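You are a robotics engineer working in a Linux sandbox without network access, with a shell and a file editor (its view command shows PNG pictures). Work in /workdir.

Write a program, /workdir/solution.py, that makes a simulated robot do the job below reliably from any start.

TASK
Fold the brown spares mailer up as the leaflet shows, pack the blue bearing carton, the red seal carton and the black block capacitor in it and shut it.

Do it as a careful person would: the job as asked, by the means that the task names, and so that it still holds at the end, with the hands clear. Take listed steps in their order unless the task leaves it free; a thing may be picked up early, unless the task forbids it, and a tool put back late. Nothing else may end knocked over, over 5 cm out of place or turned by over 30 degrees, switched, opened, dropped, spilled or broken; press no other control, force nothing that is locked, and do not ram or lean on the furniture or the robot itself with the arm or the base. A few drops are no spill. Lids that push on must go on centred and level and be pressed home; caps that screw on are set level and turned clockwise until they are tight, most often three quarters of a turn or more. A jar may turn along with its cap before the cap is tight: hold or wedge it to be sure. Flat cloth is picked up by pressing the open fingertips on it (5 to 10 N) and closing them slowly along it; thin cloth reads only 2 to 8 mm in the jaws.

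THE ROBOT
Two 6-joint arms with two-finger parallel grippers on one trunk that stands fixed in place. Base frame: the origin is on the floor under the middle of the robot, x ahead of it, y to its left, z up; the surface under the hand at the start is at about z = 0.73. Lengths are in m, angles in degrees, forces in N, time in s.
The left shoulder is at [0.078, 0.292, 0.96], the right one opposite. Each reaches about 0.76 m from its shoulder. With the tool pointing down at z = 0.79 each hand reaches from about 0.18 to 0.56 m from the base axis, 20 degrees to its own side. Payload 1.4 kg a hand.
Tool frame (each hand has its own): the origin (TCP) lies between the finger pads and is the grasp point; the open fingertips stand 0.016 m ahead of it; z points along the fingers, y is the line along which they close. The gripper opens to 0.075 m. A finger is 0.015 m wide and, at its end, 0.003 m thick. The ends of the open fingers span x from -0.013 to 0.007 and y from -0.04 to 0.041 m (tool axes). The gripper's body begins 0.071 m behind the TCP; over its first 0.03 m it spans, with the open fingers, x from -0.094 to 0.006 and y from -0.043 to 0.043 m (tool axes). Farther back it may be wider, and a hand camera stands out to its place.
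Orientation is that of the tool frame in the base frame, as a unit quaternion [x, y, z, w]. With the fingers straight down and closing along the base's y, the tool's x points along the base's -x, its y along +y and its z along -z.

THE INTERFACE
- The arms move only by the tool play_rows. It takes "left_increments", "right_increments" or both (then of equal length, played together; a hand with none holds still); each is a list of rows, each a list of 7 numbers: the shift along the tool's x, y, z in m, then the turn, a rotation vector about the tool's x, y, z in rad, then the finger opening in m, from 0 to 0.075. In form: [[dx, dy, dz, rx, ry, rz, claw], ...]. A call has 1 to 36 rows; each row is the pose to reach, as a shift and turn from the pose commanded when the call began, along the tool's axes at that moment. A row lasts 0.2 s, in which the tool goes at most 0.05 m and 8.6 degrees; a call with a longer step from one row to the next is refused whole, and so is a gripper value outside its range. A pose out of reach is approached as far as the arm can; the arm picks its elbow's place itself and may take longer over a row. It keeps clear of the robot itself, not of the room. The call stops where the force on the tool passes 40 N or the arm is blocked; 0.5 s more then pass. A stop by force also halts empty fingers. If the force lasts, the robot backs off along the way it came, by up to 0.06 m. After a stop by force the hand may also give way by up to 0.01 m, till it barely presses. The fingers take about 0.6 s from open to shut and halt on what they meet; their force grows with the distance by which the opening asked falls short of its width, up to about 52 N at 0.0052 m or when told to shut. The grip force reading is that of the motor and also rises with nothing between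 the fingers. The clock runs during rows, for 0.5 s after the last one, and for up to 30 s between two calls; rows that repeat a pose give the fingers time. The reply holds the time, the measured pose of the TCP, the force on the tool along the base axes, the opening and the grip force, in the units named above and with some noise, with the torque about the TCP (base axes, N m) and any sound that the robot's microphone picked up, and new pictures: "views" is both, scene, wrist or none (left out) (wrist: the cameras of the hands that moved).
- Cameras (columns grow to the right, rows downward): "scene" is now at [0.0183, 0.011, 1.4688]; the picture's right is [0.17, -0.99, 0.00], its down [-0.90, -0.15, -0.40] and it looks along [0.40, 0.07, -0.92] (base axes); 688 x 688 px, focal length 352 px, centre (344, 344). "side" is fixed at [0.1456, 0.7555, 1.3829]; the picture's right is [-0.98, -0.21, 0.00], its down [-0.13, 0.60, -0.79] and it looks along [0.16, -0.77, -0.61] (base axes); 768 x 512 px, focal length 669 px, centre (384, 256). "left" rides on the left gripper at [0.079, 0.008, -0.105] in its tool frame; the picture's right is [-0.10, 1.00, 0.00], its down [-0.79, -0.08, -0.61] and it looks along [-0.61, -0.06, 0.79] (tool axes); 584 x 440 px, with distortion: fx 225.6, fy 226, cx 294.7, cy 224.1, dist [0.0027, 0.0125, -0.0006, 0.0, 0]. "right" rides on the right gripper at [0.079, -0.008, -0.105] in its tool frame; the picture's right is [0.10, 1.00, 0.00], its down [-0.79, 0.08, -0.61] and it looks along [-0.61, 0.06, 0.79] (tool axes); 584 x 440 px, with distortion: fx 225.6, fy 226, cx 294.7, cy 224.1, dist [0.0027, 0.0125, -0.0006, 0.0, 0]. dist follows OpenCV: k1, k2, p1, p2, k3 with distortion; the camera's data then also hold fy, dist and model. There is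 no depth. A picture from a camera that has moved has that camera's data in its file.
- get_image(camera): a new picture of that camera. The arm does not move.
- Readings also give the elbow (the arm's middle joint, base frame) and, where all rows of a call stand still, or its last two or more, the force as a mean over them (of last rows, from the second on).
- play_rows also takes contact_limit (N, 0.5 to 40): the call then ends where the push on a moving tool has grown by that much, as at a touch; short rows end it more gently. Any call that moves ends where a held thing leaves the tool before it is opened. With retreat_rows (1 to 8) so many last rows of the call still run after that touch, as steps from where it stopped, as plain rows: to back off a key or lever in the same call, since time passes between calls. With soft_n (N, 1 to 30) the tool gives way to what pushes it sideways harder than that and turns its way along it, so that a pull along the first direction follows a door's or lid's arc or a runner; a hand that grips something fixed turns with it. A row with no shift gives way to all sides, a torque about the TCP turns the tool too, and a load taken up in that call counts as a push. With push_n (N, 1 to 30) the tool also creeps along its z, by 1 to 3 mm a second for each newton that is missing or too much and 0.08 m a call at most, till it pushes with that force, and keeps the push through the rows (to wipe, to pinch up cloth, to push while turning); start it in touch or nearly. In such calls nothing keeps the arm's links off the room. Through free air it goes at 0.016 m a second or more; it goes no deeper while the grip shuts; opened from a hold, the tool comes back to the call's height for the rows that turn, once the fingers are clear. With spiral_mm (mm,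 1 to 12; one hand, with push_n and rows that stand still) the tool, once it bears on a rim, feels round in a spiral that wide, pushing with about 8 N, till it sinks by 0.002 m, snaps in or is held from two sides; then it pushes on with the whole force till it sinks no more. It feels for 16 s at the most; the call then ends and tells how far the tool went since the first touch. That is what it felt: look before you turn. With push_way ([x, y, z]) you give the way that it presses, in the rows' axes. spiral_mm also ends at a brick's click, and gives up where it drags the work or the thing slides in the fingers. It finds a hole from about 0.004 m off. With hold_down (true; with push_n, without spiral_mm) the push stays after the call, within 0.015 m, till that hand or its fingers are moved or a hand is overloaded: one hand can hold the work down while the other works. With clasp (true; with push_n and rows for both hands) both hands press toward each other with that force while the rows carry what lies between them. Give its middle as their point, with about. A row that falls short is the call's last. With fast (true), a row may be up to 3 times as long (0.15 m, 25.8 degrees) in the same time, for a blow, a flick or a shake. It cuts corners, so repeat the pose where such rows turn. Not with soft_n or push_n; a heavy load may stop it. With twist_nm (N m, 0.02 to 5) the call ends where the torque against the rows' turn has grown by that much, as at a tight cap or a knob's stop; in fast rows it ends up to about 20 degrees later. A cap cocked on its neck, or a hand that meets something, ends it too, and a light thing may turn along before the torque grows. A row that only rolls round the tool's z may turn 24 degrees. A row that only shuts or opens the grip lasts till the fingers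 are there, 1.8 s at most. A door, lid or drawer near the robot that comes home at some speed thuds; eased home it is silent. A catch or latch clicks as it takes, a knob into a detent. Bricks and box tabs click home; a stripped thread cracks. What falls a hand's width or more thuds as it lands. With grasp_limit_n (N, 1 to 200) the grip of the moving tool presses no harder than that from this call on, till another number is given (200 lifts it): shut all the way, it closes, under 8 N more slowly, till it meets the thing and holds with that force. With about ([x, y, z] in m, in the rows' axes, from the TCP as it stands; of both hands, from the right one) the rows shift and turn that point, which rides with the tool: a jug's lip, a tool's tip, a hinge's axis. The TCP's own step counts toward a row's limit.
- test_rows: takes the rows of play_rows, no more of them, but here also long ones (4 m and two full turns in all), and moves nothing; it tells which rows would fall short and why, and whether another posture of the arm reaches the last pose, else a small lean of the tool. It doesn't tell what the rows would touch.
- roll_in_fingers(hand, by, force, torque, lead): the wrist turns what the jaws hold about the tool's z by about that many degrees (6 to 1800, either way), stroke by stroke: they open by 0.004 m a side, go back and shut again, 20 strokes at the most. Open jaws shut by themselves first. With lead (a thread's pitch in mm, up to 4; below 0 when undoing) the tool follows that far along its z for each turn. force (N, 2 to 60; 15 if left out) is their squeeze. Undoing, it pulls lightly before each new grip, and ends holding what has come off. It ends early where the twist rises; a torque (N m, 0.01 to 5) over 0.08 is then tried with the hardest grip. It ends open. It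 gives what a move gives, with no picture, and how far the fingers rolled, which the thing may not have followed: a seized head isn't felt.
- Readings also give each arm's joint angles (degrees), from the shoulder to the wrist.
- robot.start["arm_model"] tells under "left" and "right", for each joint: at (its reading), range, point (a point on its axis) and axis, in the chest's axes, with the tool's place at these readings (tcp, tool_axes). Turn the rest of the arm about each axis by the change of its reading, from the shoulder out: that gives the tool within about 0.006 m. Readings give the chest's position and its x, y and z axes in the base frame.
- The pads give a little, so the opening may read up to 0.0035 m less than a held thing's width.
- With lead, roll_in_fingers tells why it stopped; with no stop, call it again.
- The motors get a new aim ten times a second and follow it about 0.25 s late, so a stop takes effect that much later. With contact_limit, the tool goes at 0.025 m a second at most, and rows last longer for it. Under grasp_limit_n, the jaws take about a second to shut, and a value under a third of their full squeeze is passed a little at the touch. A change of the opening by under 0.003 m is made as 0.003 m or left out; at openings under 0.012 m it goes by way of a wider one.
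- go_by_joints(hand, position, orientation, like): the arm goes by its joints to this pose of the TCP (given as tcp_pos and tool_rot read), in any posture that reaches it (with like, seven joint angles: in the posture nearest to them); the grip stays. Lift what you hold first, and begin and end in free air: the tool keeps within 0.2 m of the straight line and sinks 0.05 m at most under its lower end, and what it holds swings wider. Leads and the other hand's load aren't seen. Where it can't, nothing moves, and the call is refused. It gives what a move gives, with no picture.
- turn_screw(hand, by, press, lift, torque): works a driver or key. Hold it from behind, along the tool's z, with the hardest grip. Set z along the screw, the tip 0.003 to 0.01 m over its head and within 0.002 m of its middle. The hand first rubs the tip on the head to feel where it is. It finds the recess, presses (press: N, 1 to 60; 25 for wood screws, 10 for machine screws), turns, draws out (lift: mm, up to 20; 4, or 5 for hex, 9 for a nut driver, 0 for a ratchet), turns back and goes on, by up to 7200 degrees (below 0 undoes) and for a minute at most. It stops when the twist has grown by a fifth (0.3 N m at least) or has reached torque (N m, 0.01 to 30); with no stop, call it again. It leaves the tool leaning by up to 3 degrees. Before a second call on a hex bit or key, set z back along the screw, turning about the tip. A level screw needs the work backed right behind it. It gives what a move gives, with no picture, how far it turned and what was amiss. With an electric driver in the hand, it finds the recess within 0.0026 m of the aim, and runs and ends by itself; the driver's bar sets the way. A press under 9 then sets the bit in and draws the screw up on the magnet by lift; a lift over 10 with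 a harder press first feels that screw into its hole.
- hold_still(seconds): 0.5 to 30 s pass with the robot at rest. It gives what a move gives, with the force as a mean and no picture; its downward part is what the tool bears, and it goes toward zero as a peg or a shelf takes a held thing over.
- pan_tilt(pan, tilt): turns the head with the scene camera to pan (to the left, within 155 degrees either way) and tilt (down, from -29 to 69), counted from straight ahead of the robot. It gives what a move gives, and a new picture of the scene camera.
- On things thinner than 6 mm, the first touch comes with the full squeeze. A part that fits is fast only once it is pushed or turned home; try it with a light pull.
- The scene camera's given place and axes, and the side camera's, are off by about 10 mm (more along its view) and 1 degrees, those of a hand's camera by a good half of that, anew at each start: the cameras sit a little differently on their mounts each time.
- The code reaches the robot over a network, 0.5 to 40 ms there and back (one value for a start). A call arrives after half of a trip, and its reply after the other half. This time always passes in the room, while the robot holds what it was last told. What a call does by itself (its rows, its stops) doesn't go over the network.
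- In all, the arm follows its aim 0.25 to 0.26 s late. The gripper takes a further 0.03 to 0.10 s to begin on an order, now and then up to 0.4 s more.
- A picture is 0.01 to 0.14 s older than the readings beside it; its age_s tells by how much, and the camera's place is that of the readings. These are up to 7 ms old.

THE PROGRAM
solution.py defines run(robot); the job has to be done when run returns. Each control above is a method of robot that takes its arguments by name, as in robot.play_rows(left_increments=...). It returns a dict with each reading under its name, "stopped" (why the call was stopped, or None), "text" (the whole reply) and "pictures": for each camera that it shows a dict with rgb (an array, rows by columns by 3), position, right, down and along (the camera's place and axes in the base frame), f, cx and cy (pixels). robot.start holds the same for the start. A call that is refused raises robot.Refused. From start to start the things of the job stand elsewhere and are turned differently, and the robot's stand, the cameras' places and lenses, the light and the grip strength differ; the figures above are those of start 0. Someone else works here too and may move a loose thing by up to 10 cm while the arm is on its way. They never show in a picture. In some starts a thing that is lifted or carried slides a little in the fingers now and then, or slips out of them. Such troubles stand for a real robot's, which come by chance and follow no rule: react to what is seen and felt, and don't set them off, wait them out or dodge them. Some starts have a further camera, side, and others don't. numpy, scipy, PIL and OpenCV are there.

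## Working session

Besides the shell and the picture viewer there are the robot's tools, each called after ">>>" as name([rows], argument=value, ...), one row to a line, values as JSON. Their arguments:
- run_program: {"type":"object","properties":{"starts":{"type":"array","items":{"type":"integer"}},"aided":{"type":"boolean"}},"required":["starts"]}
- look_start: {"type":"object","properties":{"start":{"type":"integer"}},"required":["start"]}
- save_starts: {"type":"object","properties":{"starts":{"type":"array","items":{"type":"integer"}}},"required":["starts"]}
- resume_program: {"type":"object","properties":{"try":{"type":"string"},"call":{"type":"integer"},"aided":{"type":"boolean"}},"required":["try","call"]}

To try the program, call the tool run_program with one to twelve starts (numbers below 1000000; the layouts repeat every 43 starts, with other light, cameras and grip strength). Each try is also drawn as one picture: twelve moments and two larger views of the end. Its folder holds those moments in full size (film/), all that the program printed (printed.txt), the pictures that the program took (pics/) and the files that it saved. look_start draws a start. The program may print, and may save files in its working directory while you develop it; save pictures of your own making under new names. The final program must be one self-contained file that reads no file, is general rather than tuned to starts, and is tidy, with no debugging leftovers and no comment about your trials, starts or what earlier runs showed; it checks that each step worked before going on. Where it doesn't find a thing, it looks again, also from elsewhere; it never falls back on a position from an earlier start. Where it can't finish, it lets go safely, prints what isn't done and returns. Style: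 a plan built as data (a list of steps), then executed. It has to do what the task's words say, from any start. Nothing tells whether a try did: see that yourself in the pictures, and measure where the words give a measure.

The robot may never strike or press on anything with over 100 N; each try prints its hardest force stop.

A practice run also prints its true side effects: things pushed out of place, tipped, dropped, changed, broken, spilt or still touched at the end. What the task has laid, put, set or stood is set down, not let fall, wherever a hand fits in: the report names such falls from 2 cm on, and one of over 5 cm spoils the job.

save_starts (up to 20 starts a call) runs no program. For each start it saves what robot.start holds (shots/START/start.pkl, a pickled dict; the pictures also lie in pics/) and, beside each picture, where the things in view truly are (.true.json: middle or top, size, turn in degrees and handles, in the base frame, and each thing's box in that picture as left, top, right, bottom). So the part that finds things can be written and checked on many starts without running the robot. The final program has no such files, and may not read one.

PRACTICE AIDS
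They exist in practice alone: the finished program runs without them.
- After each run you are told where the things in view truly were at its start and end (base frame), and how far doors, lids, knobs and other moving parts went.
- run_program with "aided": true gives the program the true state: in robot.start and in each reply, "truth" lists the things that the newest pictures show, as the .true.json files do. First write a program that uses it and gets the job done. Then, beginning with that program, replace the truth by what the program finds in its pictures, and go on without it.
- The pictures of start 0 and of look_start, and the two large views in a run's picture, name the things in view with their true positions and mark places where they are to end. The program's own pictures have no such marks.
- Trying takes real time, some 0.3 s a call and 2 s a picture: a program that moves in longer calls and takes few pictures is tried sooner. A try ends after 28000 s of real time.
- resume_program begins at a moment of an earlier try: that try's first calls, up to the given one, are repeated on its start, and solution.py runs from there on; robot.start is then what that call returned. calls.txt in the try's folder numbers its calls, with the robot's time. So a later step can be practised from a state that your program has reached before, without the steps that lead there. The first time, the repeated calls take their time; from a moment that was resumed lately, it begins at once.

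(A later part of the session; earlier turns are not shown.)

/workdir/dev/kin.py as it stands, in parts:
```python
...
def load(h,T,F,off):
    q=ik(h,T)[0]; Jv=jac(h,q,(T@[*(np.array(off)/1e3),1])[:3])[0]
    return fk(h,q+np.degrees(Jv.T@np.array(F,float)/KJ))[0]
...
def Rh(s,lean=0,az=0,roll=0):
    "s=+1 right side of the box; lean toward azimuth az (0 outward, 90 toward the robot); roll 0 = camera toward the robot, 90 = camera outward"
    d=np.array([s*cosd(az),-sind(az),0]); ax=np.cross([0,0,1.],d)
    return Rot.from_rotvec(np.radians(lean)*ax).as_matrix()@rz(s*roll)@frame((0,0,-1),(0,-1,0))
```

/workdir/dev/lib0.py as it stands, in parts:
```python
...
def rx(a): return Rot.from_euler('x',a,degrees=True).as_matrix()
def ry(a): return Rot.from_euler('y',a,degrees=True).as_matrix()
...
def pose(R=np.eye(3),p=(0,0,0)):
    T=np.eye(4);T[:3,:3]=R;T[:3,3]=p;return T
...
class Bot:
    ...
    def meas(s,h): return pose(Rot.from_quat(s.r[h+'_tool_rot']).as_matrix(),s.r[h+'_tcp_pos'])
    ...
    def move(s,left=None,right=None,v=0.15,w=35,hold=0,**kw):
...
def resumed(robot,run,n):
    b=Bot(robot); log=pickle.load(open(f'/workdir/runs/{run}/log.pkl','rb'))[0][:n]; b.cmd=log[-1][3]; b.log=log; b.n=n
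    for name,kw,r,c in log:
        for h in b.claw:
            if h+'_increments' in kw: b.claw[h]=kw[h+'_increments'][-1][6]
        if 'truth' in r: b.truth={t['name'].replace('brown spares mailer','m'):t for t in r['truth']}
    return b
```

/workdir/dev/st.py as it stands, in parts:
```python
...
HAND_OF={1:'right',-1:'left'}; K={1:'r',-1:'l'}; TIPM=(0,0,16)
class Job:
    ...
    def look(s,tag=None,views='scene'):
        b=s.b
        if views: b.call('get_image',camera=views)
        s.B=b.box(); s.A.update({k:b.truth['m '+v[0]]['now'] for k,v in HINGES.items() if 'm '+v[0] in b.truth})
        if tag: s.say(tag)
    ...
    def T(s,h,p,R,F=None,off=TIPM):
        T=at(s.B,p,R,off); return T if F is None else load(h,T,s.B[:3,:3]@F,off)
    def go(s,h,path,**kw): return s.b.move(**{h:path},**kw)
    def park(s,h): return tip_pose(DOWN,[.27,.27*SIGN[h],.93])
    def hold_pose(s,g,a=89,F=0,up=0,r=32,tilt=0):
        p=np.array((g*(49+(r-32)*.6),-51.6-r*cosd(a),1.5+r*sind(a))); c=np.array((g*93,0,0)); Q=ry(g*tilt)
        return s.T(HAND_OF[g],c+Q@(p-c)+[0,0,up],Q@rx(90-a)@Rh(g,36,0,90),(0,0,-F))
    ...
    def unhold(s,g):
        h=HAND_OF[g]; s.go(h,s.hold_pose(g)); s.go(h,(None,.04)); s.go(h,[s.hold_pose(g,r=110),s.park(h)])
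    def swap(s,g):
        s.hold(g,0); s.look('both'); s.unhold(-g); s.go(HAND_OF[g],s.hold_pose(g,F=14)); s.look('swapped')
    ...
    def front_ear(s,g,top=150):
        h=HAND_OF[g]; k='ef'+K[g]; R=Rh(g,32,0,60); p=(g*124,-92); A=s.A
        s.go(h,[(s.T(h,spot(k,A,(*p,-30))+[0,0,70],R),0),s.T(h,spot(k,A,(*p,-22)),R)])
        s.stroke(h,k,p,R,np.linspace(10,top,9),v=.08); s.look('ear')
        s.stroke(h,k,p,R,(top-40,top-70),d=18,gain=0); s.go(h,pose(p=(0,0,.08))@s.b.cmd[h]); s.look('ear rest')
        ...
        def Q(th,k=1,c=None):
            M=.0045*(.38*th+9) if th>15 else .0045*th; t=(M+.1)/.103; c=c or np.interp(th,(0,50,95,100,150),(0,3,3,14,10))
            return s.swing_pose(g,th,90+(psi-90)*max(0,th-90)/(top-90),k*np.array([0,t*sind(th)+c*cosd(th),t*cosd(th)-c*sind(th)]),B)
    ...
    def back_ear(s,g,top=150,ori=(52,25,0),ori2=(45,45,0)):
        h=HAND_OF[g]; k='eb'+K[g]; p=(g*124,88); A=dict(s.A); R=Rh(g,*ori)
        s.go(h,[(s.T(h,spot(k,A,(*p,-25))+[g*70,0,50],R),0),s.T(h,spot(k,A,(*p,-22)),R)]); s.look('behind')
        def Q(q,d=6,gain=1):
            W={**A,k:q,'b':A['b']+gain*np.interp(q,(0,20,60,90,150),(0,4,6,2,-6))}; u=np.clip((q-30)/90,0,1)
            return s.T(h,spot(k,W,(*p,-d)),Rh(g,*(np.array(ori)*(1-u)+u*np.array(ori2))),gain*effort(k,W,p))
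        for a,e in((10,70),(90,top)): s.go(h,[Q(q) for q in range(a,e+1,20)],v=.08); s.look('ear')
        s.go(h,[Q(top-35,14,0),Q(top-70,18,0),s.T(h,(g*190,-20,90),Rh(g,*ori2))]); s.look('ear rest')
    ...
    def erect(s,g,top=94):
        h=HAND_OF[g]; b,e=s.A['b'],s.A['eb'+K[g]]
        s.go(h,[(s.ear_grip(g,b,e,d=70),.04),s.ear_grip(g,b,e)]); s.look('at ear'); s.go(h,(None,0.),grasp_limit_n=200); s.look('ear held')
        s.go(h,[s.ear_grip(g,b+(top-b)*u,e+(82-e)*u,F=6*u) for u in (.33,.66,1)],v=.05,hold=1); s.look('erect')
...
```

```bash
cd /workdir; cat tools/geo.py | head -60; cut -c1-200 runs/034_start29/printed.txt | head -40
```

```text
"""offline clearance model: convex pieces of the arms, the beam and the mailer"""
import numpy as np, mujoco, cv2
from scipy.spatial import ConvexHull
exec(open('/workdir/dev/lib0.py').read()); exec(open('/workdir/dev/kin.py').read())
def boxv(x,y,z): return np.array([(a,b,c) for a in x for b in y for c in z],float)
def cyl(ax,c,r,lo,hi,n=14):
    t=np.linspace(0,2*np.pi,n,endpoint=False); P=[]
    for h in(lo,hi):
        for a in t:
            p=[c[0]+r*np.cos(a),c[1]+r*np.sin(a)]; p.insert(ax,h); P.append(p)
    return np.array(P)
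def slab(rows): return np.array([(x,y,z) for z,x0,x1,t in rows for x in(x0,x1) for y in(0,t)],float)
FING=[slab([(16,-7,6.5,3),(0,-17,7,5),(-10,-27,7,7)]),slab([(-10,-27,7,7),(-30,-46,7,15),(-42,-60,7,20)]),slab([(-42,-60,7,20),(-52,-77,7,24)]),slab([(-52,-77,7,24),(-58,-96,7,25),(-71,-96,7,25)])]
HAND={'plate':boxv((-97,10),(-50,50),(-90,-71)),'body':cyl(2,(-44,0),31,-200,-90),'bump':boxv((-96,-70),(-16,16),(-121,-90)),'stalk':boxv((-15,80),(-10,10),(-134,-122)),'cam':boxv((66,103),(-22,22),(-140,-102))}
# link4 frame: origin W, z=u, y=n, x=a5(-x is where the motor sticks out)
L4={'m5':np.vstack([cyl(0,(0,0),32,-92,-36),boxv((-92,-36),(-32,32),(-50,-49))]),'m4':np.vstack([cyl(1,(0,-74),36,-38,38),boxv((-40,30),(-38,38),(-45,-44))])}
ARM={'fore':cyl(2,(0,0),42,-20,230)}
def frames(h,T,op):
    q=ik(h,T)[0]; _,P,A=fk(h,q); n=A[1]; u=unit(P[4]-P[3]); f=unit(P[3]-P[2]); g=unit(P[2]-P[1])
    out={}
    for k,v in HAND.items(): out[k]=(v,T)
    for s in(1,-1):
        for i,v in enumerate(FING): out[f'f{"pm"[s<0]}{i}']=(v*[1,s,1],T@pose(p=(0,s*op/2,0)))
    F=pose(np.column_stack([np.cross(n,u),n,u]),P[4])
    for k,v in L4.items(): out[k]=(v,F)
    out['fore']=(ARM['fore'],pose(np.column_stack([np.cross(n,f),n,f]),P[2]))
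    out['upper']=(cyl(2,(0,0),45,0,290),pose(np.column_stack([np.cross(n,g),n,g]),P[1]))
    return out
BEAM=(boxv((-80,155),(-430,430),(795,880)),np.eye(4))
def plate(pts): return np.array([(x,y,z) for x,y in pts for z in(-1.5,1.5)],float)
def hinge(p,ax,a): 
    R=Rot.from_rotvec(np.radians(a)*np.array(ax,float)).as_matrix(); p=np.array(p)/1e3; return pose(R,p-R@p)
def mailer(B,A={}):
    g=lambda k:A.get(k,0); O=B@pose(p=(0,0,.0015)); out={}
    rect=lambda x0,x1,y0,y1:plate([(x0,y0),(x1,y0),(x1,y1),(x0,y1)])
    out['base']=(rect(-93.3,93.3,-51.6,51.6),O)
    for w,sy in(('f',-1),('b',1)):
        W=O@hinge((0,sy*51.6,0),(sy,0,0),g(w)); out[w]=(rect(-90,90,sy*51.6,sy*114.5),W)
        for k,sx in(('l',-1),('r',1)):
            out['e'+w+k]=(plate([(sx*x,sy*y) for x,y in((90,54),(137,55),(137,97),(112,110),(90,111))]),W@hinge((sx*90,0,0),(0,-sx,0),g('e'+w+k)))
    L=W@hinge((0,114.5,0),(1,0,0),g('lid')); out['lid']=(rect(-82.2,82.2,114.5,214),L)
    out['tuck']=(plate([(sx*x,y) for sx in(1,-1) for x,y in((77.5,214),(77.5,248),(71,263.5),(55.5,270))]),L@hinge((0,214,0),(1,0,0),g('tuck')))
    for k,sx in(('l',-1),('r',1)):
        out['w'+k]=(plate([(sx*x,y) for x,y in((82.2,116),(103,123),(122,138),(136,159),(136,187),(82.2,207))]),L@hinge((sx*82.2,0,0),(0,-sx,0),g('w'+k)))
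        S=O@hinge((sx*93.3,0,0),(0,-sx,0),g('o'+k)); out['o'+k]=(rect(sx*93.3,sx*156.3,-51.6,51.6),S)
        S=S@hinge((sx*156.3,0,0),(0,-sx,0),g('t'+k)); out['t'+k]=(rect(sx*156.3,sx*163.1,-49,49),S)
        S=S@hinge((sx*163.1,0,0),(0,-sx,0),g('i'+k)); out['i'+k]=(plate([(sx*163.1,-48),(sx*224,-45.5),(sx*224,45.5),(sx*163.1,48)]),S)
    return out
_M={}
def scene(parts):
    key=tuple(parts)
    if key not in _M:
        a=''.join(f'<mesh name="m{i}" vertex="{" ".join(map(str,(v/1e3).ravel()))}"/>' for i,(v,_) in enumerate(parts.values()))
        b=''.join(f'<body mocap="true"><geom type="mesh" mesh="m{i}"/></body>' for i in range(len(parts)))
        m=mujoco.MjModel.from_xml_string(f'<mujoco><asset>{a}</asset><worldbody>{b}</worldbody></mujoco>'); _M[key]=(m,mujoco.MjData(m))
    m,d=_M[key]
    for i,(_,T) in enumerate(parts.values()): d.mocap_pos[i]=T[:3,3]; d.mocap_quat[i]=np.roll(Rot.from_matrix(T[:3,:3]).as_quat(),1)
    mujoco.mj_kinematics(m,d); return m,d
def world(L=None,R=None,B=None,A={}):
    parts={'beam':BEAM}
99 carried f=85 efl=-8 ol=3 efr=-5 | 0.313 -0.003 0.736 -92.0 3 | l[-49 -54  34][0 1 1] r[266 -34 200][ 1  0 -1] 
102 pin f=84 efl=-8 efr=-5 | 0.312 0.0 0.732 -93.0 1 | l[-48 -54  32][1 0 0] r[ 62 141   1][ 1 -4 28] 
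104 swing 100 f=-7 b=98 efl=-8 efr=-5 | 0.371 -0.002 0.783 -93.0 98 | l[-49  10 134][ 0 -2  6] r[63 82  1][ 2 -4 27] 
106 press f=-7 b=98 efl=-8 efr=-5 | 0.372 -0.002 0.783 -93.0 98 | l[-49   9 132][-2 -1 14] r[63 81  1][ 0 -3 28] 
108 unpinned f=-8 b=99 efl=-8 efr=-5 | 0.372 -0.002 0.782 -93.0 99 | l[-49   9 132][-1 -1 12] r[271 -89 199][0 1 0] 
110 swing 115 f=-26 b=119 efl=-8 efr=-5 | 0.39 -0.003 0.777 -93.0 119 | l[-49  25 121][1 3 9] r[ 271 -107  199][ 1  1 -1] 
112 swing 135 f=-33 b=137 efl=-8 efr=-5 | 0.387 -0.002 0.767 -93.0 137 | l[-49  43 102][-1  0  8] r[ 272 -104  199][1 0 0] 
114 swing 152 f=-38 b=140 efl=-8 ol=-4 efr=-5 lid=9 | 0.394 -0.002 0.768 -93.0 149 | l[-47  52  92][-3  5 21] r[ 272 -111  199][0 1 0] 
116 back down f=83 b=62 efl=-8 efr=-5 | 0.317 -0.008 0.734 -94.0 2 | l[-47 -55  36][0 1 2] r[263 -30 199][-1  0  0] 
119 carried f=86 b=62 efl=-8 efr=-5 | 0.384 -0.001 0.732 -92.0 0 | l[-49 -56  31][1 0 3] r[ 271 -106  199][ 0 -1 -1] 
121 behind f=86 b=62 efl=-8 efr=-5 | 0.384 -0.001 0.732 -91.0 0 | l[-50 -55  31][1 0 3] r[126  85  24][0 0 1] 
123 ear f=86 b=72 efl=-8 efr=-5 ebr=60 | 0.384 -0.001 0.732 -91.0 0 | l[-50 -55  31][1 1 4] r[108  38  46][ 1  1 -1] 
125 ear f=86 b=48 efl=-8 efr=-5 ebr=139 | 0.383 0.0 0.732 -91.0 0 | l[-49 -54  31][0 0 4] r[67 58 44][ 1 -1  1] 
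127 ear rest f=86 b=52 efl=-8 efr=-5 ebr=69 | 0.383 0.0 0.732 -91.0 0 | l[-49 -54  31][-1  0  4] r[189 -21  91][1 0 0] 
130 ear f=86 b=52 efl=-8 efr=145 ebr=69 | 0.383 0.0 0.732 -91.0 0 | l[-50 -54  30][-1 -1  4] r[ 64 -38  44][1 2 0] 
133 ear rest f=86 b=52 efl=-8 efr=73 ebr=69 | 0.383 0.0 0.732 -91.0 0 | l[-50 -54  30][ 1 -1  5] r[114 -24 124][ 0  0 -1] 
138 both f=87 b=52 efl=-8 efr=73 ebr=69 | 0.384 0.002 0.732 -91.0 0 | l[-48 -55  30][1 3 4] r[ 52 -53  33][ 1 -3  0] 
143 swapped f=88 b=53 efl=-8 efr=73 ebr=69 | 0.386 0.002 0.732 -92.0 0 | l[-264 -124  200][ 0  0 -1] r[ 54 -54  30][ 0 -1 17] 
145 behind f=88 b=53 efl=-8 efr=73 ebr=69 | 0.386 0.002 0.731 -92.0 0 | l[-124   92   17][-2  0  1] r[ 54 -54  30][ 0 -1 13] 
147 ear f=88 b=53 efl=-8 ebl=62 efr=73 ebr=69 | 0.386 0.002 0.731 -92.0 0 | l[-107   44   45][-1  1  0] r[ 54 -54  30][ 0  0 14] 
149 ear f=88 b=48 efl=-8 ebl=143 efr=73 ebr=69 | 0.386 0.001 0.731 -92.0 0 | l[-65  63  42][-2 -2  1] r[ 53 -54  30][ 1 -1 14] 
151 ear rest f=88 b=51 efl=-8 ebl=143 efr=73 ebr=69 | 0.386 0.001 0.732 -92.0 0 | l[-191  -19   89][ 1  1 -1] r[ 53 -54  30][ 2 -1 17] 
154 ear f=89 b=51 efl=158 ebl=72 efr=73 ebr=69 | 0.388 0.001 0.731 -93.0 0 | l[-63 -39  42][-1  2  0] r[ 53 -55  30][ 1 -1 14] 
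157 ear rest f=89 b=51 efl=80 ebl=72 efr=73 ebr=69 | 0.388 0.001 0.731 -93.0 0 | l[-115  -21  120][ 1  0 -1] r[ 53 -55  30][ 1  0 16] 
```

```bash
cd /workdir; cat >> dev/st.py <<'E'
    def ears_pose(s,g,y,z,x=90,beta=38,F=0,tilt=0,up=0):
        c=np.array((g*93,0,0)); Q=ry(g*tilt)
        return s.T(HAND_OF[g],c+Q@(np.array((g*x,y,z))-c)+[0,0,up],Q@rx(beta)@Rh(g,0),(0,0,-F))
E
cat > dev/e21.py <<'E'
def run(robot):
    b=resumed(robot,'036_start29',186); J=Job(b); h='left'; g=-1
    J.go(h,[(J.ears_pose(g,-45,110,97),.045),J.ears_pose(g,14,26,97)]); J.look('at')
    J.go(h,(J.ears_pose(g,14,26,93),.014)); J.go(h,(J.ears_pose(g,14,26,90),0),grasp_limit_n=6,views='wrist'); J.look('light'); print(b.r['left_opening'])
    for y,z,F in((12,18,3),(10,11,6),(10,9,10)):
        J.go(h,J.ears_pose(g,y,z,F=F),v=.03,hold=1); J.look('drag')
    J.go(h,(None,0.),grasp_limit_n=200); J.go(h,J.ears_pose(g,10,9,F=0)); J.look('hard'); print(b.r['left_opening'])
    J.unhold(1); J.look('front free')
    J.go(h,J.ears_pose(g,10,9,tilt=12,up=10)); J.look('lifted')
    J.go(h,J.ears_pose(g,10,9,F=10),views='wrist'); J.look('down')
E
cat dev/lib0.py dev/kin.py dev/st.py dev/e21.py > solution.py
```

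```text
(no output)
```

>>> resume_program(try="036_start29", call=186, aided=true)

```text
start 29: the program ran to its end; ended at 412 s after 23 calls; force stops 0; side effects: pk mailer left front ear is still touched; pk mailer left back ear is still touched; picture: runs/038_start29/film.png
truly, at the start (base frame, m): brown spares mailer middle [0.42, -0.002, 0.731], turned -89.0 degrees; blue bearing carton middle [0.528, 0.243, 0.738], turned 72.0 degrees; brown spares mailer inside top [0.424, -0.002, 0.733], turned -89.0 degrees; red seal carton middle [0.53, 0.33, 0.74], turned -118.0 degrees; black block capacitor middle [0.648, -0.285, 0.739], turned 131.0 degrees; brown spares mailer right front ear middle [0.341, -0.116, 0.731], turned to -0.0 degrees (shut 90.0, open 0.0); brown spares mailer right wall top middle [0.424, -0.161, 0.731], turned to -0.0 degrees (shut 90.0, open 0.0); brown spares mailer right outer wall middle [0.423, -0.127, 0.731], turned to -0.0 degrees (shut 90.0, open 0.0); brown spares mailer right inner wall middle [0.425, -0.195, 0.731], turned to -0.0 degrees (shut 90.0, open 0.0); brown spares mailer right back ear middle [0.504, -0.112, 0.731], turned to 0.0 degrees (shut 90.0, open 0.0); brown spares mailer front wall middle [0.337, -0.004, 0.731], turned to 0.0 degrees (shut 90.0, open 0.0); brown spares mailer back wall middle [0.503, 0.001, 0.731], turned to -0.0 degrees (shut 90.0, open 0.0); brown spares mailer right lid wing middle [0.587, -0.102, 0.731], turned to 0.0 degrees (shut 90.0, open 0.0); large former block middle [0.42, 0.49, 0.736], turned -8.0 degrees; brown spares mailer left front ear middle [0.335, 0.109, 0.731], turned to -0.0 degrees (shut 90.0, open 0.0); brown spares mailer lid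 middle [0.584, 0.003, 0.731], turned to -0.0 degrees (shut 90.0, open 0.0)
truly, at the end (base frame, m): brown spares mailer middle [0.388, 0.0, 0.731], turned -96.0 degrees; blue bearing carton middle [0.528, 0.243, 0.738], turned 72.0 degrees; brown spares mailer inside top [0.392, 0.0, 0.733], turned -96.0 degrees; red seal carton middle [0.53, 0.33, 0.74], turned -118.0 degrees; black block capacitor middle [0.648, -0.285, 0.739], turned 131.0 degrees; brown spares mailer left front ear middle [0.369, 0.092, 0.762], turned to 90.1 degrees (shut 90.0, open 0.0); brown spares mailer left back ear middle [0.425, 0.086, 0.76], turned to 90.2 degrees (shut 90.0, open 0.0); brown spares mailer left outer wall middle [0.402, 0.124, 0.732], turned to 0.8 degrees (shut 90.0, open 0.0); brown spares mailer left wall top middle [0.406, 0.159, 0.732], turned to 1.2 degrees (shut 90.0, open 0.0); brown spares mailer front wall middle [0.337, 0.006, 0.763], turned to 90.0 degrees (shut 90.0, open 0.0); brown spares mailer left lid wing middle [0.439, 0.099, 0.844], turned to 17.2 degrees (shut 90.0, open 0.0); brown spares mailer left inner wall middle [0.41, 0.192, 0.734], turned to 1.3 degrees (shut 90.0, open 0.0); brown spares mailer back wall middle [0.438, -0.006, 0.763], turned to 92.7 degrees (shut 90.0, open 0.0); brown spares mailer lid middle [0.434, -0.005, 0.844], turned to -0.3 degrees (shut 90.0, open 0.0); brown spares mailer right front ear middle [0.347, -0.092, 0.762], turned to 73.3 degrees (shut 90.0, open 0.0); brown spares mailer right back ear middle [0.406, -0.101, 0.761], turned to 69.0 degrees (shut 90.0, open 0.0)
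truly, parts that move: brown spares mailer right front ear turns from 90 (shut) to 0 (open) degrees: -0 at the start, -0 to 73.3 on the way, 73.3 at the end; brown spares mailer right wall top turns from 90 (shut) to 0 (open) degrees: -0 at the start, -0 to 1 on the way, 1 at the end; brown spares mailer right outer wall turns from 90 (shut) to 0 (open) degrees: -0 at the start, -0 to 0.2 on the way, 0.2 at the end; brown spares mailer right inner wall turns from 90 (shut) to 0 (open) degrees: -0 at the start, -0 to -0 on the way, -0 at the end; brown spares mailer right back ear turns from 90 (shut) to 0 (open) degrees: 0 at the start, 0 to 69 on the way, 69 at the end; brown spares mailer front wall turns from 90 (shut) to 0 (open) degrees: 0 at the start, 0 to 90 on the way, 90 at the end; brown spares mailer back wall turns from 90 (shut) to 0 (open) degrees: -0 at the start, -0 to 92.7 on the way, 92.7 at the end; brown spares mailer right lid wing turns from 90 (shut) to 0 (open) degrees: 0 at the start, 0 to 0.3 on the way, 0.3 at the end
189 at f=90 b=71 efl=80 efr=73 ebr=69 ebl=72 wl=17 | 0.383 -0.004 0.731 -93.0 0 | l[-99  12  25][ 0 -1  1] r[ 52 -54  30][ 4 -2 18] 
192 light f=90 b=70 efl=89 efr=73 ebr=69 ebl=90 wl=17 | 0.383 -0.004 0.732 -93.0 0 | l[-92  14  25][-1  1  1] r[ 52 -54  30][ 4 -2 20] 
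0.0023
194 drag f=90 b=71 efl=95 efr=73 ebr=69 ebl=95 wl=17 | 0.384 -0.004 0.731 -93.0 0 | l[-89  14  22][-1 -8 17] r[ 52 -54  30][ 4  0 18] 
196 drag f=90 b=90 efl=90 efr=73 ebr=69 ebl=91 wl=17 | 0.384 -0.004 0.731 -93.0 0 | l[-92   6   8][ 0 -1  6] r[ 51 -54  30][ 4 -1 19] 
198 drag f=90 b=93 efl=90 efr=73 ebr=69 ebl=90 wl=17 | 0.384 -0.004 0.731 -93.0 0 | l[-92   5   5][-1 -2 10] r[ 51 -54  30][ 4 -1 18] 
201 hard f=90 b=93 efl=90 efr=73 ebr=69 ebl=90 wl=17 | 0.384 -0.004 0.731 -93.0 0 | l[-93   7   6][-1 -4  4] r[ 51 -54  30][ 3 -2 20] 
0.0023
205 front free f=90 b=93 efl=90 efr=73 ebr=69 ebl=90 wl=17 | 0.386 -0.005 0.732 -94.0 1 | l[-92   5   7][0 0 1] r[270 -98 201][ 0 -1  0] 
207 lifted f=90 b=93 efl=90 efr=73 ebr=69 ebl=90 wl=17 ol=5 | 0.389 0.0 0.757 -95.0 10 | l[-89   5  16][ 0  1 -1] r[277 -96 201][ 0 -1  0] 
209 down f=90 b=93 efl=90 efr=73 ebr=69 ebl=90 wl=17 | 0.388 0.0 0.731 -96.0 0 | l[-92   4   4][-2 -5 15] r[278 -90 201][-1  0  0]
```

```bash
cd /workdir; cat >> dev/st.py <<'E'
    def roll2(s,g,beta=25,y=-4):
        h=HAND_OF[g]; o=HAND_OF[-g]; P=lambda x,z,l,w=0,b=0:s.T(h,(g*x,y,z),rx(b)@Rh(g,l),None,(0,w*g,16))
        B=s.B; G=s.b.meas(o); c=(B@[-g*.093,0,0,1])[:3]; Q=B[:3,:3]@ry(-g*12)@B[:3,:3].T
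        s.b.move(**{o:pose(Q,c-Q@c+[0,0,.012])@G,h:[(P(280,120,52),0),P(260,14,52)]}); s.look('lifted'); s.B=B
        s.go(h,P(197,14,52)); s.look('under'); s.B=B
        s.b.move(**{o:load(o,G,(0,0,-10),TIPM),h:P(192,24,52)},v=.06); s.look('down')
        for x,z,l,op,b in((178,55,52,0,0),(155,82,48,.02,.3),(122,97,35,.05,.7),(88,94,22,.075,1),(68,74,10,.075,1),(58,50,0,.075,1),(54,28,0,.075,1),(52,14,0,.075,1)):
            s.go(h,(P(x,z,l,op*500+1.5,b*beta),op),v=.08); s.look(str((x,z)) if z<80 and x<100 else None)
        s.go(h,(None,0.),grasp_limit_n=200); print(s.b.r[h+'_opening']); s.look('pinched')
E
cat > dev/e21.py <<'E'
def run(robot):
    b=resumed(robot,'038_start29',209); J=Job(b)
    J.go('left',J.ears_pose(-1,5,7)); J.look()
    J.roll2(1)
    J.go('left',(None,.04)); J.go('left',[J.ears_pose(-1,-45,110),J.park('left')]); J.look('ears free')
    J.roll2(-1)
    b.move(left=(None,.04),right=(None,.04)); b.move(left=[J.ears_pose(-1,-45,110),J.park('left')],right=[J.ears_pose(1,-45,110),J.park('right')]); J.look('free')
E
cat dev/lib0.py dev/kin.py dev/st.py dev/e21.py > solution.py
```

```text
(no output)
```

>>> resume_program(try="038_start29", call=209, aided=true)

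```text
start 29: the program ran to its end; ended at 452 s after 57 calls; force stops 0; side effects: none; picture: runs/039_start29/film.png
truly, at the start (base frame, m): brown spares mailer middle [0.42, -0.002, 0.731], turned -89.0 degrees; blue bearing carton middle [0.528, 0.243, 0.738], turned 72.0 degrees; brown spares mailer inside top [0.424, -0.002, 0.733], turned -89.0 degrees; red seal carton middle [0.53, 0.33, 0.74], turned -118.0 degrees; black block capacitor middle [0.648, -0.285, 0.739], turned 131.0 degrees; brown spares mailer right front ear middle [0.341, -0.116, 0.731], turned to -0.0 degrees (shut 90.0, open 0.0); brown spares mailer right wall top middle [0.424, -0.161, 0.731], turned to -0.0 degrees (shut 90.0, open 0.0); brown spares mailer right outer wall middle [0.423, -0.127, 0.731], turned to -0.0 degrees (shut 90.0, open 0.0); brown spares mailer right inner wall middle [0.425, -0.195, 0.731], turned to -0.0 degrees (shut 90.0, open 0.0); brown spares mailer right back ear middle [0.504, -0.112, 0.731], turned to 0.0 degrees (shut 90.0, open 0.0); brown spares mailer front wall middle [0.337, -0.004, 0.731], turned to 0.0 degrees (shut 90.0, open 0.0); brown spares mailer back wall middle [0.503, 0.001, 0.731], turned to -0.0 degrees (shut 90.0, open 0.0); brown spares mailer right lid wing middle [0.587, -0.102, 0.731], turned to 0.0 degrees (shut 90.0, open 0.0); large former block middle [0.42, 0.49, 0.736], turned -8.0 degrees; brown spares mailer left front ear middle [0.335, 0.109, 0.731], turned to -0.0 degrees (shut 90.0, open 0.0); brown spares mailer lid middle [0.584, 0.003, 0.731], turned to -0.0 degrees (shut 90.0, open 0.0)
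truly, at the end (base frame, m): brown spares mailer middle [0.399, 0.036, 0.731], turned -94.0 degrees; blue bearing carton middle [0.528, 0.243, 0.738], turned 72.0 degrees; brown spares mailer inside top [0.403, 0.036, 0.733], turned -94.0 degrees; red seal carton middle [0.53, 0.33, 0.74], turned -118.0 degrees; black block capacitor middle [0.648, -0.285, 0.739], turned 131.0 degrees; brown spares mailer left front ear middle [0.34, 0.135, 0.766], turned to 79.3 degrees (shut 90.0, open 0.0); brown spares mailer right inner wall middle [0.386, -0.13, 0.768], turned to -23.7 degrees (shut 90.0, open 0.0); brown spares mailer left inner wall middle [0.413, 0.229, 0.733], turned to 1.1 degrees (shut 90.0, open 0.0); brown spares mailer left wall top middle [0.411, 0.195, 0.732], turned to 1.0 degrees (shut 90.0, open 0.0); brown spares mailer left outer wall middle [0.408, 0.161, 0.732], turned to 0.2 degrees (shut 90.0, open 0.0); brown spares mailer left lid wing middle [0.491, 0.133, 0.839], turned to 17.1 degrees (shut 90.0, open 0.0); brown spares mailer right front ear middle [0.323, -0.061, 0.763], turned to 56.2 degrees (shut 90.0, open 0.0); brown spares mailer right wall top middle [0.387, -0.12, 0.736], turned to 93.0 degrees (shut 90.0, open 0.0); brown spares mailer left back ear middle [0.448, 0.129, 0.767], turned to 71.7 degrees (shut 90.0, open 0.0); brown spares mailer front wall middle [0.32, 0.042, 0.747], turned to 30.2 degrees (shut 90.0, open 0.0); brown spares mailer right outer wall middle [0.389, -0.089, 0.732], turned to 0.8 degrees (shut 90.0, open 0.0)
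truly, parts that move: brown spares mailer right front ear turns from 90 (shut) to 0 (open) degrees: -0 at the start, -0 to 74 on the way, 56.2 at the end; brown spares mailer right wall top turns from 90 (shut) to 0 (open) degrees: -0 at the start, -0 to 162.6 on the way, 93 at the end; brown spares mailer right outer wall turns from 90 (shut) to 0 (open) degrees: -0 at the start, -0.1 to 2.9 on the way, 0.8 at the end; brown spares mailer right inner wall turns from 90 (shut) to 0 (open) degrees: -0 at the start, -57.1 to 14.4 on the way, -23.7 at the end; brown spares mailer right back ear turns from 90 (shut) to 0 (open) degrees: 0 at the start, 0 to 70.8 on the way, 58.6 at the end; brown spares mailer front wall turns from 90 (shut) to 0 (open) degrees: 0 at the start, 0 to 90.1 on the way, 30.2 at the end; brown spares mailer back wall turns from 90 (shut) to 0 (open) degrees: -0 at the start, -0 to 92.7 on the way, 70.4 at the end; brown spares mailer right lid wing turns from 90 (shut) to 0 (open) degrees: 0 at the start, -0.4 to 0.3 on the way, -0.4 at the end
 ebr=69 | 0.385 0.003 0.758 -98.0 11 | l[-91   4  16][1 2 0] r[201   5  15][0 0 1] 
218 down f=90 b=93 efl=91 ebl=91 wl=17 efr=73 ebr=69 tr=24 ir=14 | 0.385 0.001 0.732 -97.0 0 | l[-90   3   5][-1 -4 17] r[195   2  23][ 1  0 -2] 
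228 (68, 74) f=90 b=93 efl=91 ebl=91 wl=17 efr=73 ebr=69 tr=75 ir=9 | 0.39 0.003 0.732 -95.0 1 | l[-89   2   4][-5 -3 22] r[120  -1  71][ 9 -1  4] 
230 (58, 50) f=88 b=93 efl=96 ebl=98 wl=17 efr=73 ebr=69 tr=78 ir=9 or=3 | 0.404 0.013 0.731 -87.0 0 | l[-84   2   5][-6 -4 15] r[120  -8  62][14 -1 13] 
232 (54, 28) f=88 b=93 efl=96 ebl=97 wl=17 efr=73 ebr=69 tr=116 ir=8 | 0.402 0.01 0.731 -89.0 0 | l[-85   2   5][-4  0 12] r[100  -5  26][ 2 -3  3] 
234 (52, 14) f=88 b=92 efl=96 ebl=97 wl=17 efr=74 ebr=71 tr=132 ir=6 | 0.402 0.01 0.731 -89.0 0 | l[-85   2   5][-4 -1 13] r[99 -4 16][ 1 -2  5] 
0.0023
236 pinched f=87 b=92 efl=95 ebl=97 wl=17 efr=34 ebr=59 tr=162 ir=-56 | 0.403 0.01 0.731 -88.0 0 | l[-85   3   5][-4 -2 13] r[136  -6  20][ 8 -1 15] 
239 ears free f=31 b=71 efl=79 ebl=97 wl=17 efr=56 ebr=59 tr=163 ir=-57 | 0.404 0.011 0.732 -88.0 0 | l[-266 -123  198][ 0 -1  0] r[136  -7  21][ 7 -1 17] 
241 lifted f=31 b=71 efl=79 ebl=97 wl=17 efr=56 ebr=59 tr=133 ir=-40 | 0.406 0.019 0.732 -89.0 0 | l[-253  -11   13][ 1 -1  1] r[148  -4  27][0 0 9] 
243 under f=31 b=71 efl=79 ebl=72 wl=17 efr=56 ebr=59 tr=132 ir=-40 | 0.406 0.019 0.732 -89.0 0 | l[-189   -9   13][ 0  0 -1] r[148  -4  27][0 0 8] 
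245 down f=31 b=71 efl=79 ebl=72 wl=17 efr=56 ebr=59 tr=148 ir=-43 | 0.406 0.019 0.732 -88.0 0 | l[-185   -6   22][-1 -1  0] r[142  -8  22][-1  0 14] 
255 (68, 74) f=31 b=71 efl=79 ebl=72 wl=17 efr=56 ebr=59 tr=148 ir=-44 | 0.406 0.019 0.732 -88.0 0 | l[-106   -1   68][0 0 0] r[142  -8  22][-2  0 13] 
257 (58, 50) f=31 b=71 efl=79 ebl=72 wl=17 efr=56 ebr=59 tr=148 ir=-44 | 0.406 0.019 0.732 -88.0 0 | l[-97  -4  50][-1  0  1] r[142  -8  22][-2 -1 13] 
259 (54, 28) f=31 b=71 efl=79 ebl=72 wl=17 efr=56 ebr=59 tr=148 ir=-44 | 0.406 0.019 0.732 -88.0 0 | l[-94  -5  28][0 1 1] r[142  -8  22][-2  0 13] 
261 (52, 14) f=31 b=71 efl=79 ebl=72 wl=17 efr=56 ebr=59 tr=148 ir=-44 | 0.406 0.019 0.732 -88.0 0 | l[-91  -5  14][-1 -1  0] r[142  -8  22][-1  0 14] 
0.0
263 pinched f=31 b=71 efl=79 ebl=72 wl=17 efr=56 ebr=59 tr=148 ir=-44 | 0.406 0.019 0.732 -88.0 0 | l[-91  -4  13][0 0 0] r[142  -8  22][ 0  0 12] 
266 free f=30 b=71 efl=79 ebl=72 wl=17 efr=56 ebr=59 tr=93 ir=-24 | 0.399 0.036 0.731 -94.0 0 | l[-225 -143  199][-1  0  0] r[ 314 -109  202][ 1 -1 -1]
```

```bash
cd /workdir; python - <<'E'
s=open('dev/st.py').read()
s+='''    def outer2(s,g,y=-4,a=82):
        h=HAND_OF[g]; o=HAND_OF[-g]; P=lambda x,z,l:s.T(h,(g*x,y,z),Rh(g,l))
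        B=s.B; s.b.move(**{o:s.hold_pose(-g,a,0,10,tilt=12),h:[(P(280,120,52),0),P(260,14,52)]}); s.look('lifted'); s.B=B
        s.go(h,P(197,14,52)); s.b.move(**{o:s.hold_pose(-g,a,14),h:P(192,24,52)},v=.06); s.look('down')
        for p in((178,55,52),(155,82,48),(125,100,45),(92,105,45)): s.go(h,P(*p),v=.08); s.look(str(p))
        s.b.move(**{o:s.hold_pose(-g,89,14),h:[P(150,100,45),P(230,110,45)]}); s.look('outer rest')
    def roll3(s,g,beta=25,y=-4):
        h=HAND_OF[g]; P=lambda x,z,l,w=0,b=0:s.T(h,(g*x,y,z),rx(b)@Rh(g,l),None,(0,w*g,16))
        s.go(h,[(P(270,150,45),0),P(250,30,52),P(192,26,52)]); s.look('under')
        for x,z,l,op,b in((178,55,52,0,0),(155,82,48,.02,.3),(122,97,35,.05,.7),(88,94,22,.075,1),(68,74,10,.075,1),(58,50,0,.075,1),(54,28,0,.075,1),(52,14,0,.075,1)):
            s.go(h,(P(x,z,l,op*500+1.5,b*beta),op),v=.08); s.look(str((x,z)) if z in(82,94,50,14) else None)
        s.go(h,(None,0.),grasp_limit_n=200); print(s.b.r[h+'_opening']); s.look('pinched')
    def both_ears(s,g):
        h=HAND_OF[g]
        s.go(h,[(s.ears_pose(g,-5,65,94),.036),s.ears_pose(g,14,26,94)]); s.look('at')
        s.go(h,(s.ears_pose(g,14,26,92),.014)); s.go(h,(s.ears_pose(g,14,26,90),0),grasp_limit_n=6); s.look('light')
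        for y,z,F in((12,18,3),(9,10,6)): s.go(h,s.ears_pose(g,y,z,F=F),v=.03,hold=1); s.look('drag')
        s.go(h,(None,0.),grasp_limit_n=200); s.go(h,s.ears_pose(g,7,8,F=10)); s.look('hard')
'''
open('dev/st.py','w').write(s)
E
cat > dev/e21.py <<'E'
def run(robot):
    b=resumed(robot,'034_start29',133); J=Job(b)
    J.outer2(1); J.swap(1); J.back_ear(-1); J.front_ear(-1); J.outer2(-1)
    J.go('left',J.ears_pose(-1,-30,150,100)); J.erect(-1); J.go('left',(None,.03)); J.look('open'); J.both_ears(-1)
    J.unhold(1); J.look('front free'); J.roll3(1)
    J.go('left',(None,.02)); J.go('left',[J.ears_pose(-1,-45,150),J.park('left')]); J.look('ears free')
    J.roll3(-1)
    b.move(left=(None,.04),right=(None,.04)); b.move(left=[J.ears_pose(-1,-45,110),J.park('left')],right=[J.ears_pose(1,-45,110),J.park('right')]); J.look('free')
E
cat dev/lib0.py dev/kin.py dev/st.py dev/e21.py > solution.py
```

```text
(no output)
```

>>> resume_program(try="034_start29", call=133, aided=true)

```text
start 29: the program ran to its end; ended at 416 s after 125 calls; force stops 0; side effects: none; picture: runs/040_start29/film.png
truly, at the start (base frame, m): brown spares mailer middle [0.42, -0.002, 0.731], turned -89.0 degrees; blue bearing carton middle [0.528, 0.243, 0.738], turned 72.0 degrees; brown spares mailer inside top [0.424, -0.002, 0.733], turned -89.0 degrees; red seal carton middle [0.53, 0.33, 0.74], turned -118.0 degrees; black block capacitor middle [0.648, -0.285, 0.739], turned 131.0 degrees; brown spares mailer right front ear middle [0.341, -0.116, 0.731], turned to -0.0 degrees (shut 90.0, open 0.0); brown spares mailer right wall top middle [0.424, -0.161, 0.731], turned to -0.0 degrees (shut 90.0, open 0.0); brown spares mailer right outer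 wall middle [0.423, -0.127, 0.731], turned to -0.0 degrees (shut 90.0, open 0.0); brown spares mailer right inner wall middle [0.425, -0.195, 0.731], turned to -0.0 degrees (shut 90.0, open 0.0); brown spares mailer right back ear middle [0.504, -0.112, 0.731], turned to 0.0 degrees (shut 90.0, open 0.0); brown spares mailer front wall middle [0.337, -0.004, 0.731], turned to 0.0 degrees (shut 90.0, open 0.0); brown spares mailer back wall middle [0.503, 0.001, 0.731], turned to -0.0 degrees (shut 90.0, open 0.0); brown spares mailer right lid wing middle [0.587, -0.102, 0.731], turned to 0.0 degrees (shut 90.0, open 0.0); large former block middle [0.42, 0.49, 0.736], turned -8.0 degrees; brown spares mailer left front ear middle [0.335, 0.109, 0.731], turned to -0.0 degrees (shut 90.0, open 0.0); brown spares mailer lid middle [0.584, 0.003, 0.731], turned to -0.0 degrees (shut 90.0, open 0.0)
truly, at the end (base frame, m): brown spares mailer middle [0.301, 0.073, 0.773], turned -93.0 degrees; blue bearing carton middle [0.528, 0.243, 0.738], turned 72.0 degrees; brown spares mailer inside top [0.305, 0.073, 0.771], turned -93.0 degrees; red seal carton middle [0.53, 0.33, 0.74], turned -118.0 degrees; black block capacitor middle [0.648, -0.285, 0.739], turned 131.0 degrees; brown spares mailer left front ear middle [0.292, 0.167, 0.849], turned to 81.1 degrees (shut 90.0, open 0.0); brown spares mailer left wall top middle [0.356, 0.189, 0.808], turned to 72.4 degrees (shut 90.0, open 0.0); brown spares mailer left outer wall middle [0.331, 0.179, 0.79], turned to 63.1 degrees (shut 90.0, open 0.0); brown spares mailer left inner wall middle [0.371, 0.161, 0.82], turned to 6.9 degrees (shut 90.0, open 0.0); brown spares mailer front wall middle [0.264, 0.075, 0.845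], turned to 23.9 degrees (shut 90.0, open 0.0); brown spares mailer left back ear middle [0.367, 0.163, 0.754], turned to 79.4 degrees (shut 90.0, open 0.0); brown spares mailer right inner wall middle [0.337, -0.078, 0.806], turned to -13.5 degrees (shut 90.0, open 0.0); brown spares mailer right wall top middle [0.309, -0.08, 0.786], turned to 92.9 degrees (shut 90.0, open 0.0); brown spares mailer right front ear middle [0.277, -0.028, 0.848], turned to 56.8 degrees (shut 90.0, open 0.0); brown spares mailer right outer wall middle [0.301, -0.051, 0.779], turned to 16.9 degrees (shut 90.0, open 0.0); brown spares mailer left lid wing middle [0.451, 0.169, 0.732], turned to 1.0 degrees (shut 90.0, open 0.0)
truly, parts that move: brown spares mailer right front ear turns from 90 (shut) to 0 (open) degrees: -0 at the start, -5.1 to 145.5 on the way, 56.8 at the end; brown spares mailer right wall top turns from 90 (shut) to 0 (open) degrees: -0 at the start, -0 to 164 on the way, 92.9 at the end; brown spares mailer right outer wall turns from 90 (shut) to 0 (open) degrees: -0 at the start, -5.9 to 86 on the way, 16.9 at the end; brown spares mailer right inner wall turns from 90 (shut) to 0 (open) degrees: -0 at the start, -31 to 14.2 on the way, -13.5 at the end; brown spares mailer right back ear turns from 90 (shut) to 0 (open) degrees: 0 at the start, 0 to 139 on the way, 68 at the end; brown spares mailer front wall turns from 90 (shut) to 0 (open) degrees: 0 at the start, -38.1 to 89.6 on the way, 23.9 at the end; brown spares mailer back wall turns from 90 (shut) to 0 (open) degrees: -0 at the start, -0.2 to 140 on the way, 37.4 at the end; brown spares mailer right lid wing turns from 90 (shut) to 0 (open) degrees: 0 at the start, 0 to 0.3 on the way, 0.1 at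 the end
8 or=11 il=3 | 0.385 -0.005 0.731 -96.0 0 | l[-91   5   7][-2 -5 16] r[273 -89 200][1 0 0] 
214 under f=89 b=89 efl=92 ebl=92 ol=28 tl=6 efr=73 ebr=68 or=11 tr=12 ir=11 il=3 | 0.386 -0.005 0.731 -96.0 0 | l[-91   4   7][-1 -4 15] r[195  -5  25][ 3  0 -1] 
218 (155, 82) f=89 b=89 efl=92 ebl=92 ol=28 tl=6 efr=73 ebr=70 or=12 tr=65 ir=13 il=3 | 0.386 -0.005 0.731 -96.0 0 | l[-90   4   7][-2 -3 16] r[166  -3  70][1 1 0] 
222 (88, 94) f=89 b=89 efl=92 ebl=92 ol=28 tl=6 efr=73 ebr=70 or=12 tr=61 ir=6 il=3 | 0.386 -0.005 0.731 -96.0 0 | l[-90   4   7][-1 -4 15] r[127   0  80][0 1 0] 
226 (58, 50) f=89 b=89 efl=92 ebl=92 ol=28 tl=6 efr=73 ebr=71 or=12 tr=84 ir=10 il=3 | 0.386 -0.005 0.731 -96.0 0 | l[-91   4   7][-2 -4 16] r[104  -1  51][3 0 1] 
230 (52, 14) f=89 b=89 efl=92 ebl=92 ol=28 tl=6 efr=73 ebr=71 tr=130 ir=6 il=3 | 0.386 -0.005 0.731 -96.0 0 | l[-90   4   7][-2 -3 15] r[100  -3  16][ 1 -1  4] 
0.0297
232 pinched f=89 b=89 efl=92 ebl=92 ol=28 tl=6 efr=66 ebr=69 or=-6 tr=164 ir=-29 il=3 | 0.386 -0.005 0.734 -97.0 1 | l[-89   3   7][-2 -4 14] r[116  -1  19][-4 -5 18] 
STOP stopped in row 6 (right hand): the held thing left the tool; the commanded pose is now the measured one []
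235 ears free f=30 b=89 efl=81 ebl=70 ol=27 tl=5 efr=56 ebr=68 tr=110 ir=-15 il=3 | 0.395 0.04 0.732 -97.0 0 | l[-45 -44 118][0 0 0] r[149  -2  18][ 1 -1  0] 
237 under f=30 b=89 efl=81 ebl=70 ol=27 tl=5 efr=56 ebr=68 tr=110 ir=-15 il=3 | 0.395 0.04 0.731 -97.0 0 | l[-193   -2   25][-1  2  0] r[149  -2  18][0 0 1] 
241 (155, 82) f=30 b=89 efl=81 ebl=70 ol=46 tl=6 efr=56 ebr=68 tr=110 ir=-15 il=3 | 0.395 0.04 0.735 -97.0 2 | l[-163   -2   72][-1  2 -1] r[149  -2  18][ 0 -1  1] 
245 (88, 94) f=30 b=89 efl=89 ebl=89 ol=89 tl=8 efr=56 ebr=68 tr=110 ir=-14 il=4 | 0.395 0.04 0.733 -97.0 1 | l[-126    2   80][-2  2  0] r[149  -3  18][0 0 1] 
249 (58, 50) f=30 b=89 efl=131 ebl=160 ol=122 tl=24 efr=56 ebr=68 tr=110 ir=-14 il=4 | 0.395 0.038 0.731 -97.0 0 | l[-96   7  58][-3 -2 12] r[148  -3  18][0 0 1] 
253 (52, 14) f=30 b=42 efl=116 ebl=127 ol=113 tl=109 efr=56 ebr=68 tr=109 ir=-14 il=11 | 0.395 0.039 0.732 -97.0 0 | l[-79  13  22][2 0 6] r[149  -3  18][0 0 0] 
0.0238
255 pinched f=30 b=37 efl=89 ebl=89 ol=90 tl=131 efr=56 ebr=68 tr=109 ir=-14 il=22 | 0.396 0.039 0.731 -97.0 0 | l[-84  11  25][-2 -3 17] r[148  -3  18][0 2 0] 
258 free f=24 b=37 efl=81 ebl=79 ol=63 tl=72 efr=57 ebr=68 or=17 tr=93 ir=-14 il=7 | 0.301 0.073 0.773 -93.0 54 | l[-194  -42  199][ 0  0 -1] r[346 -19 211][-1  0 -1]
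```

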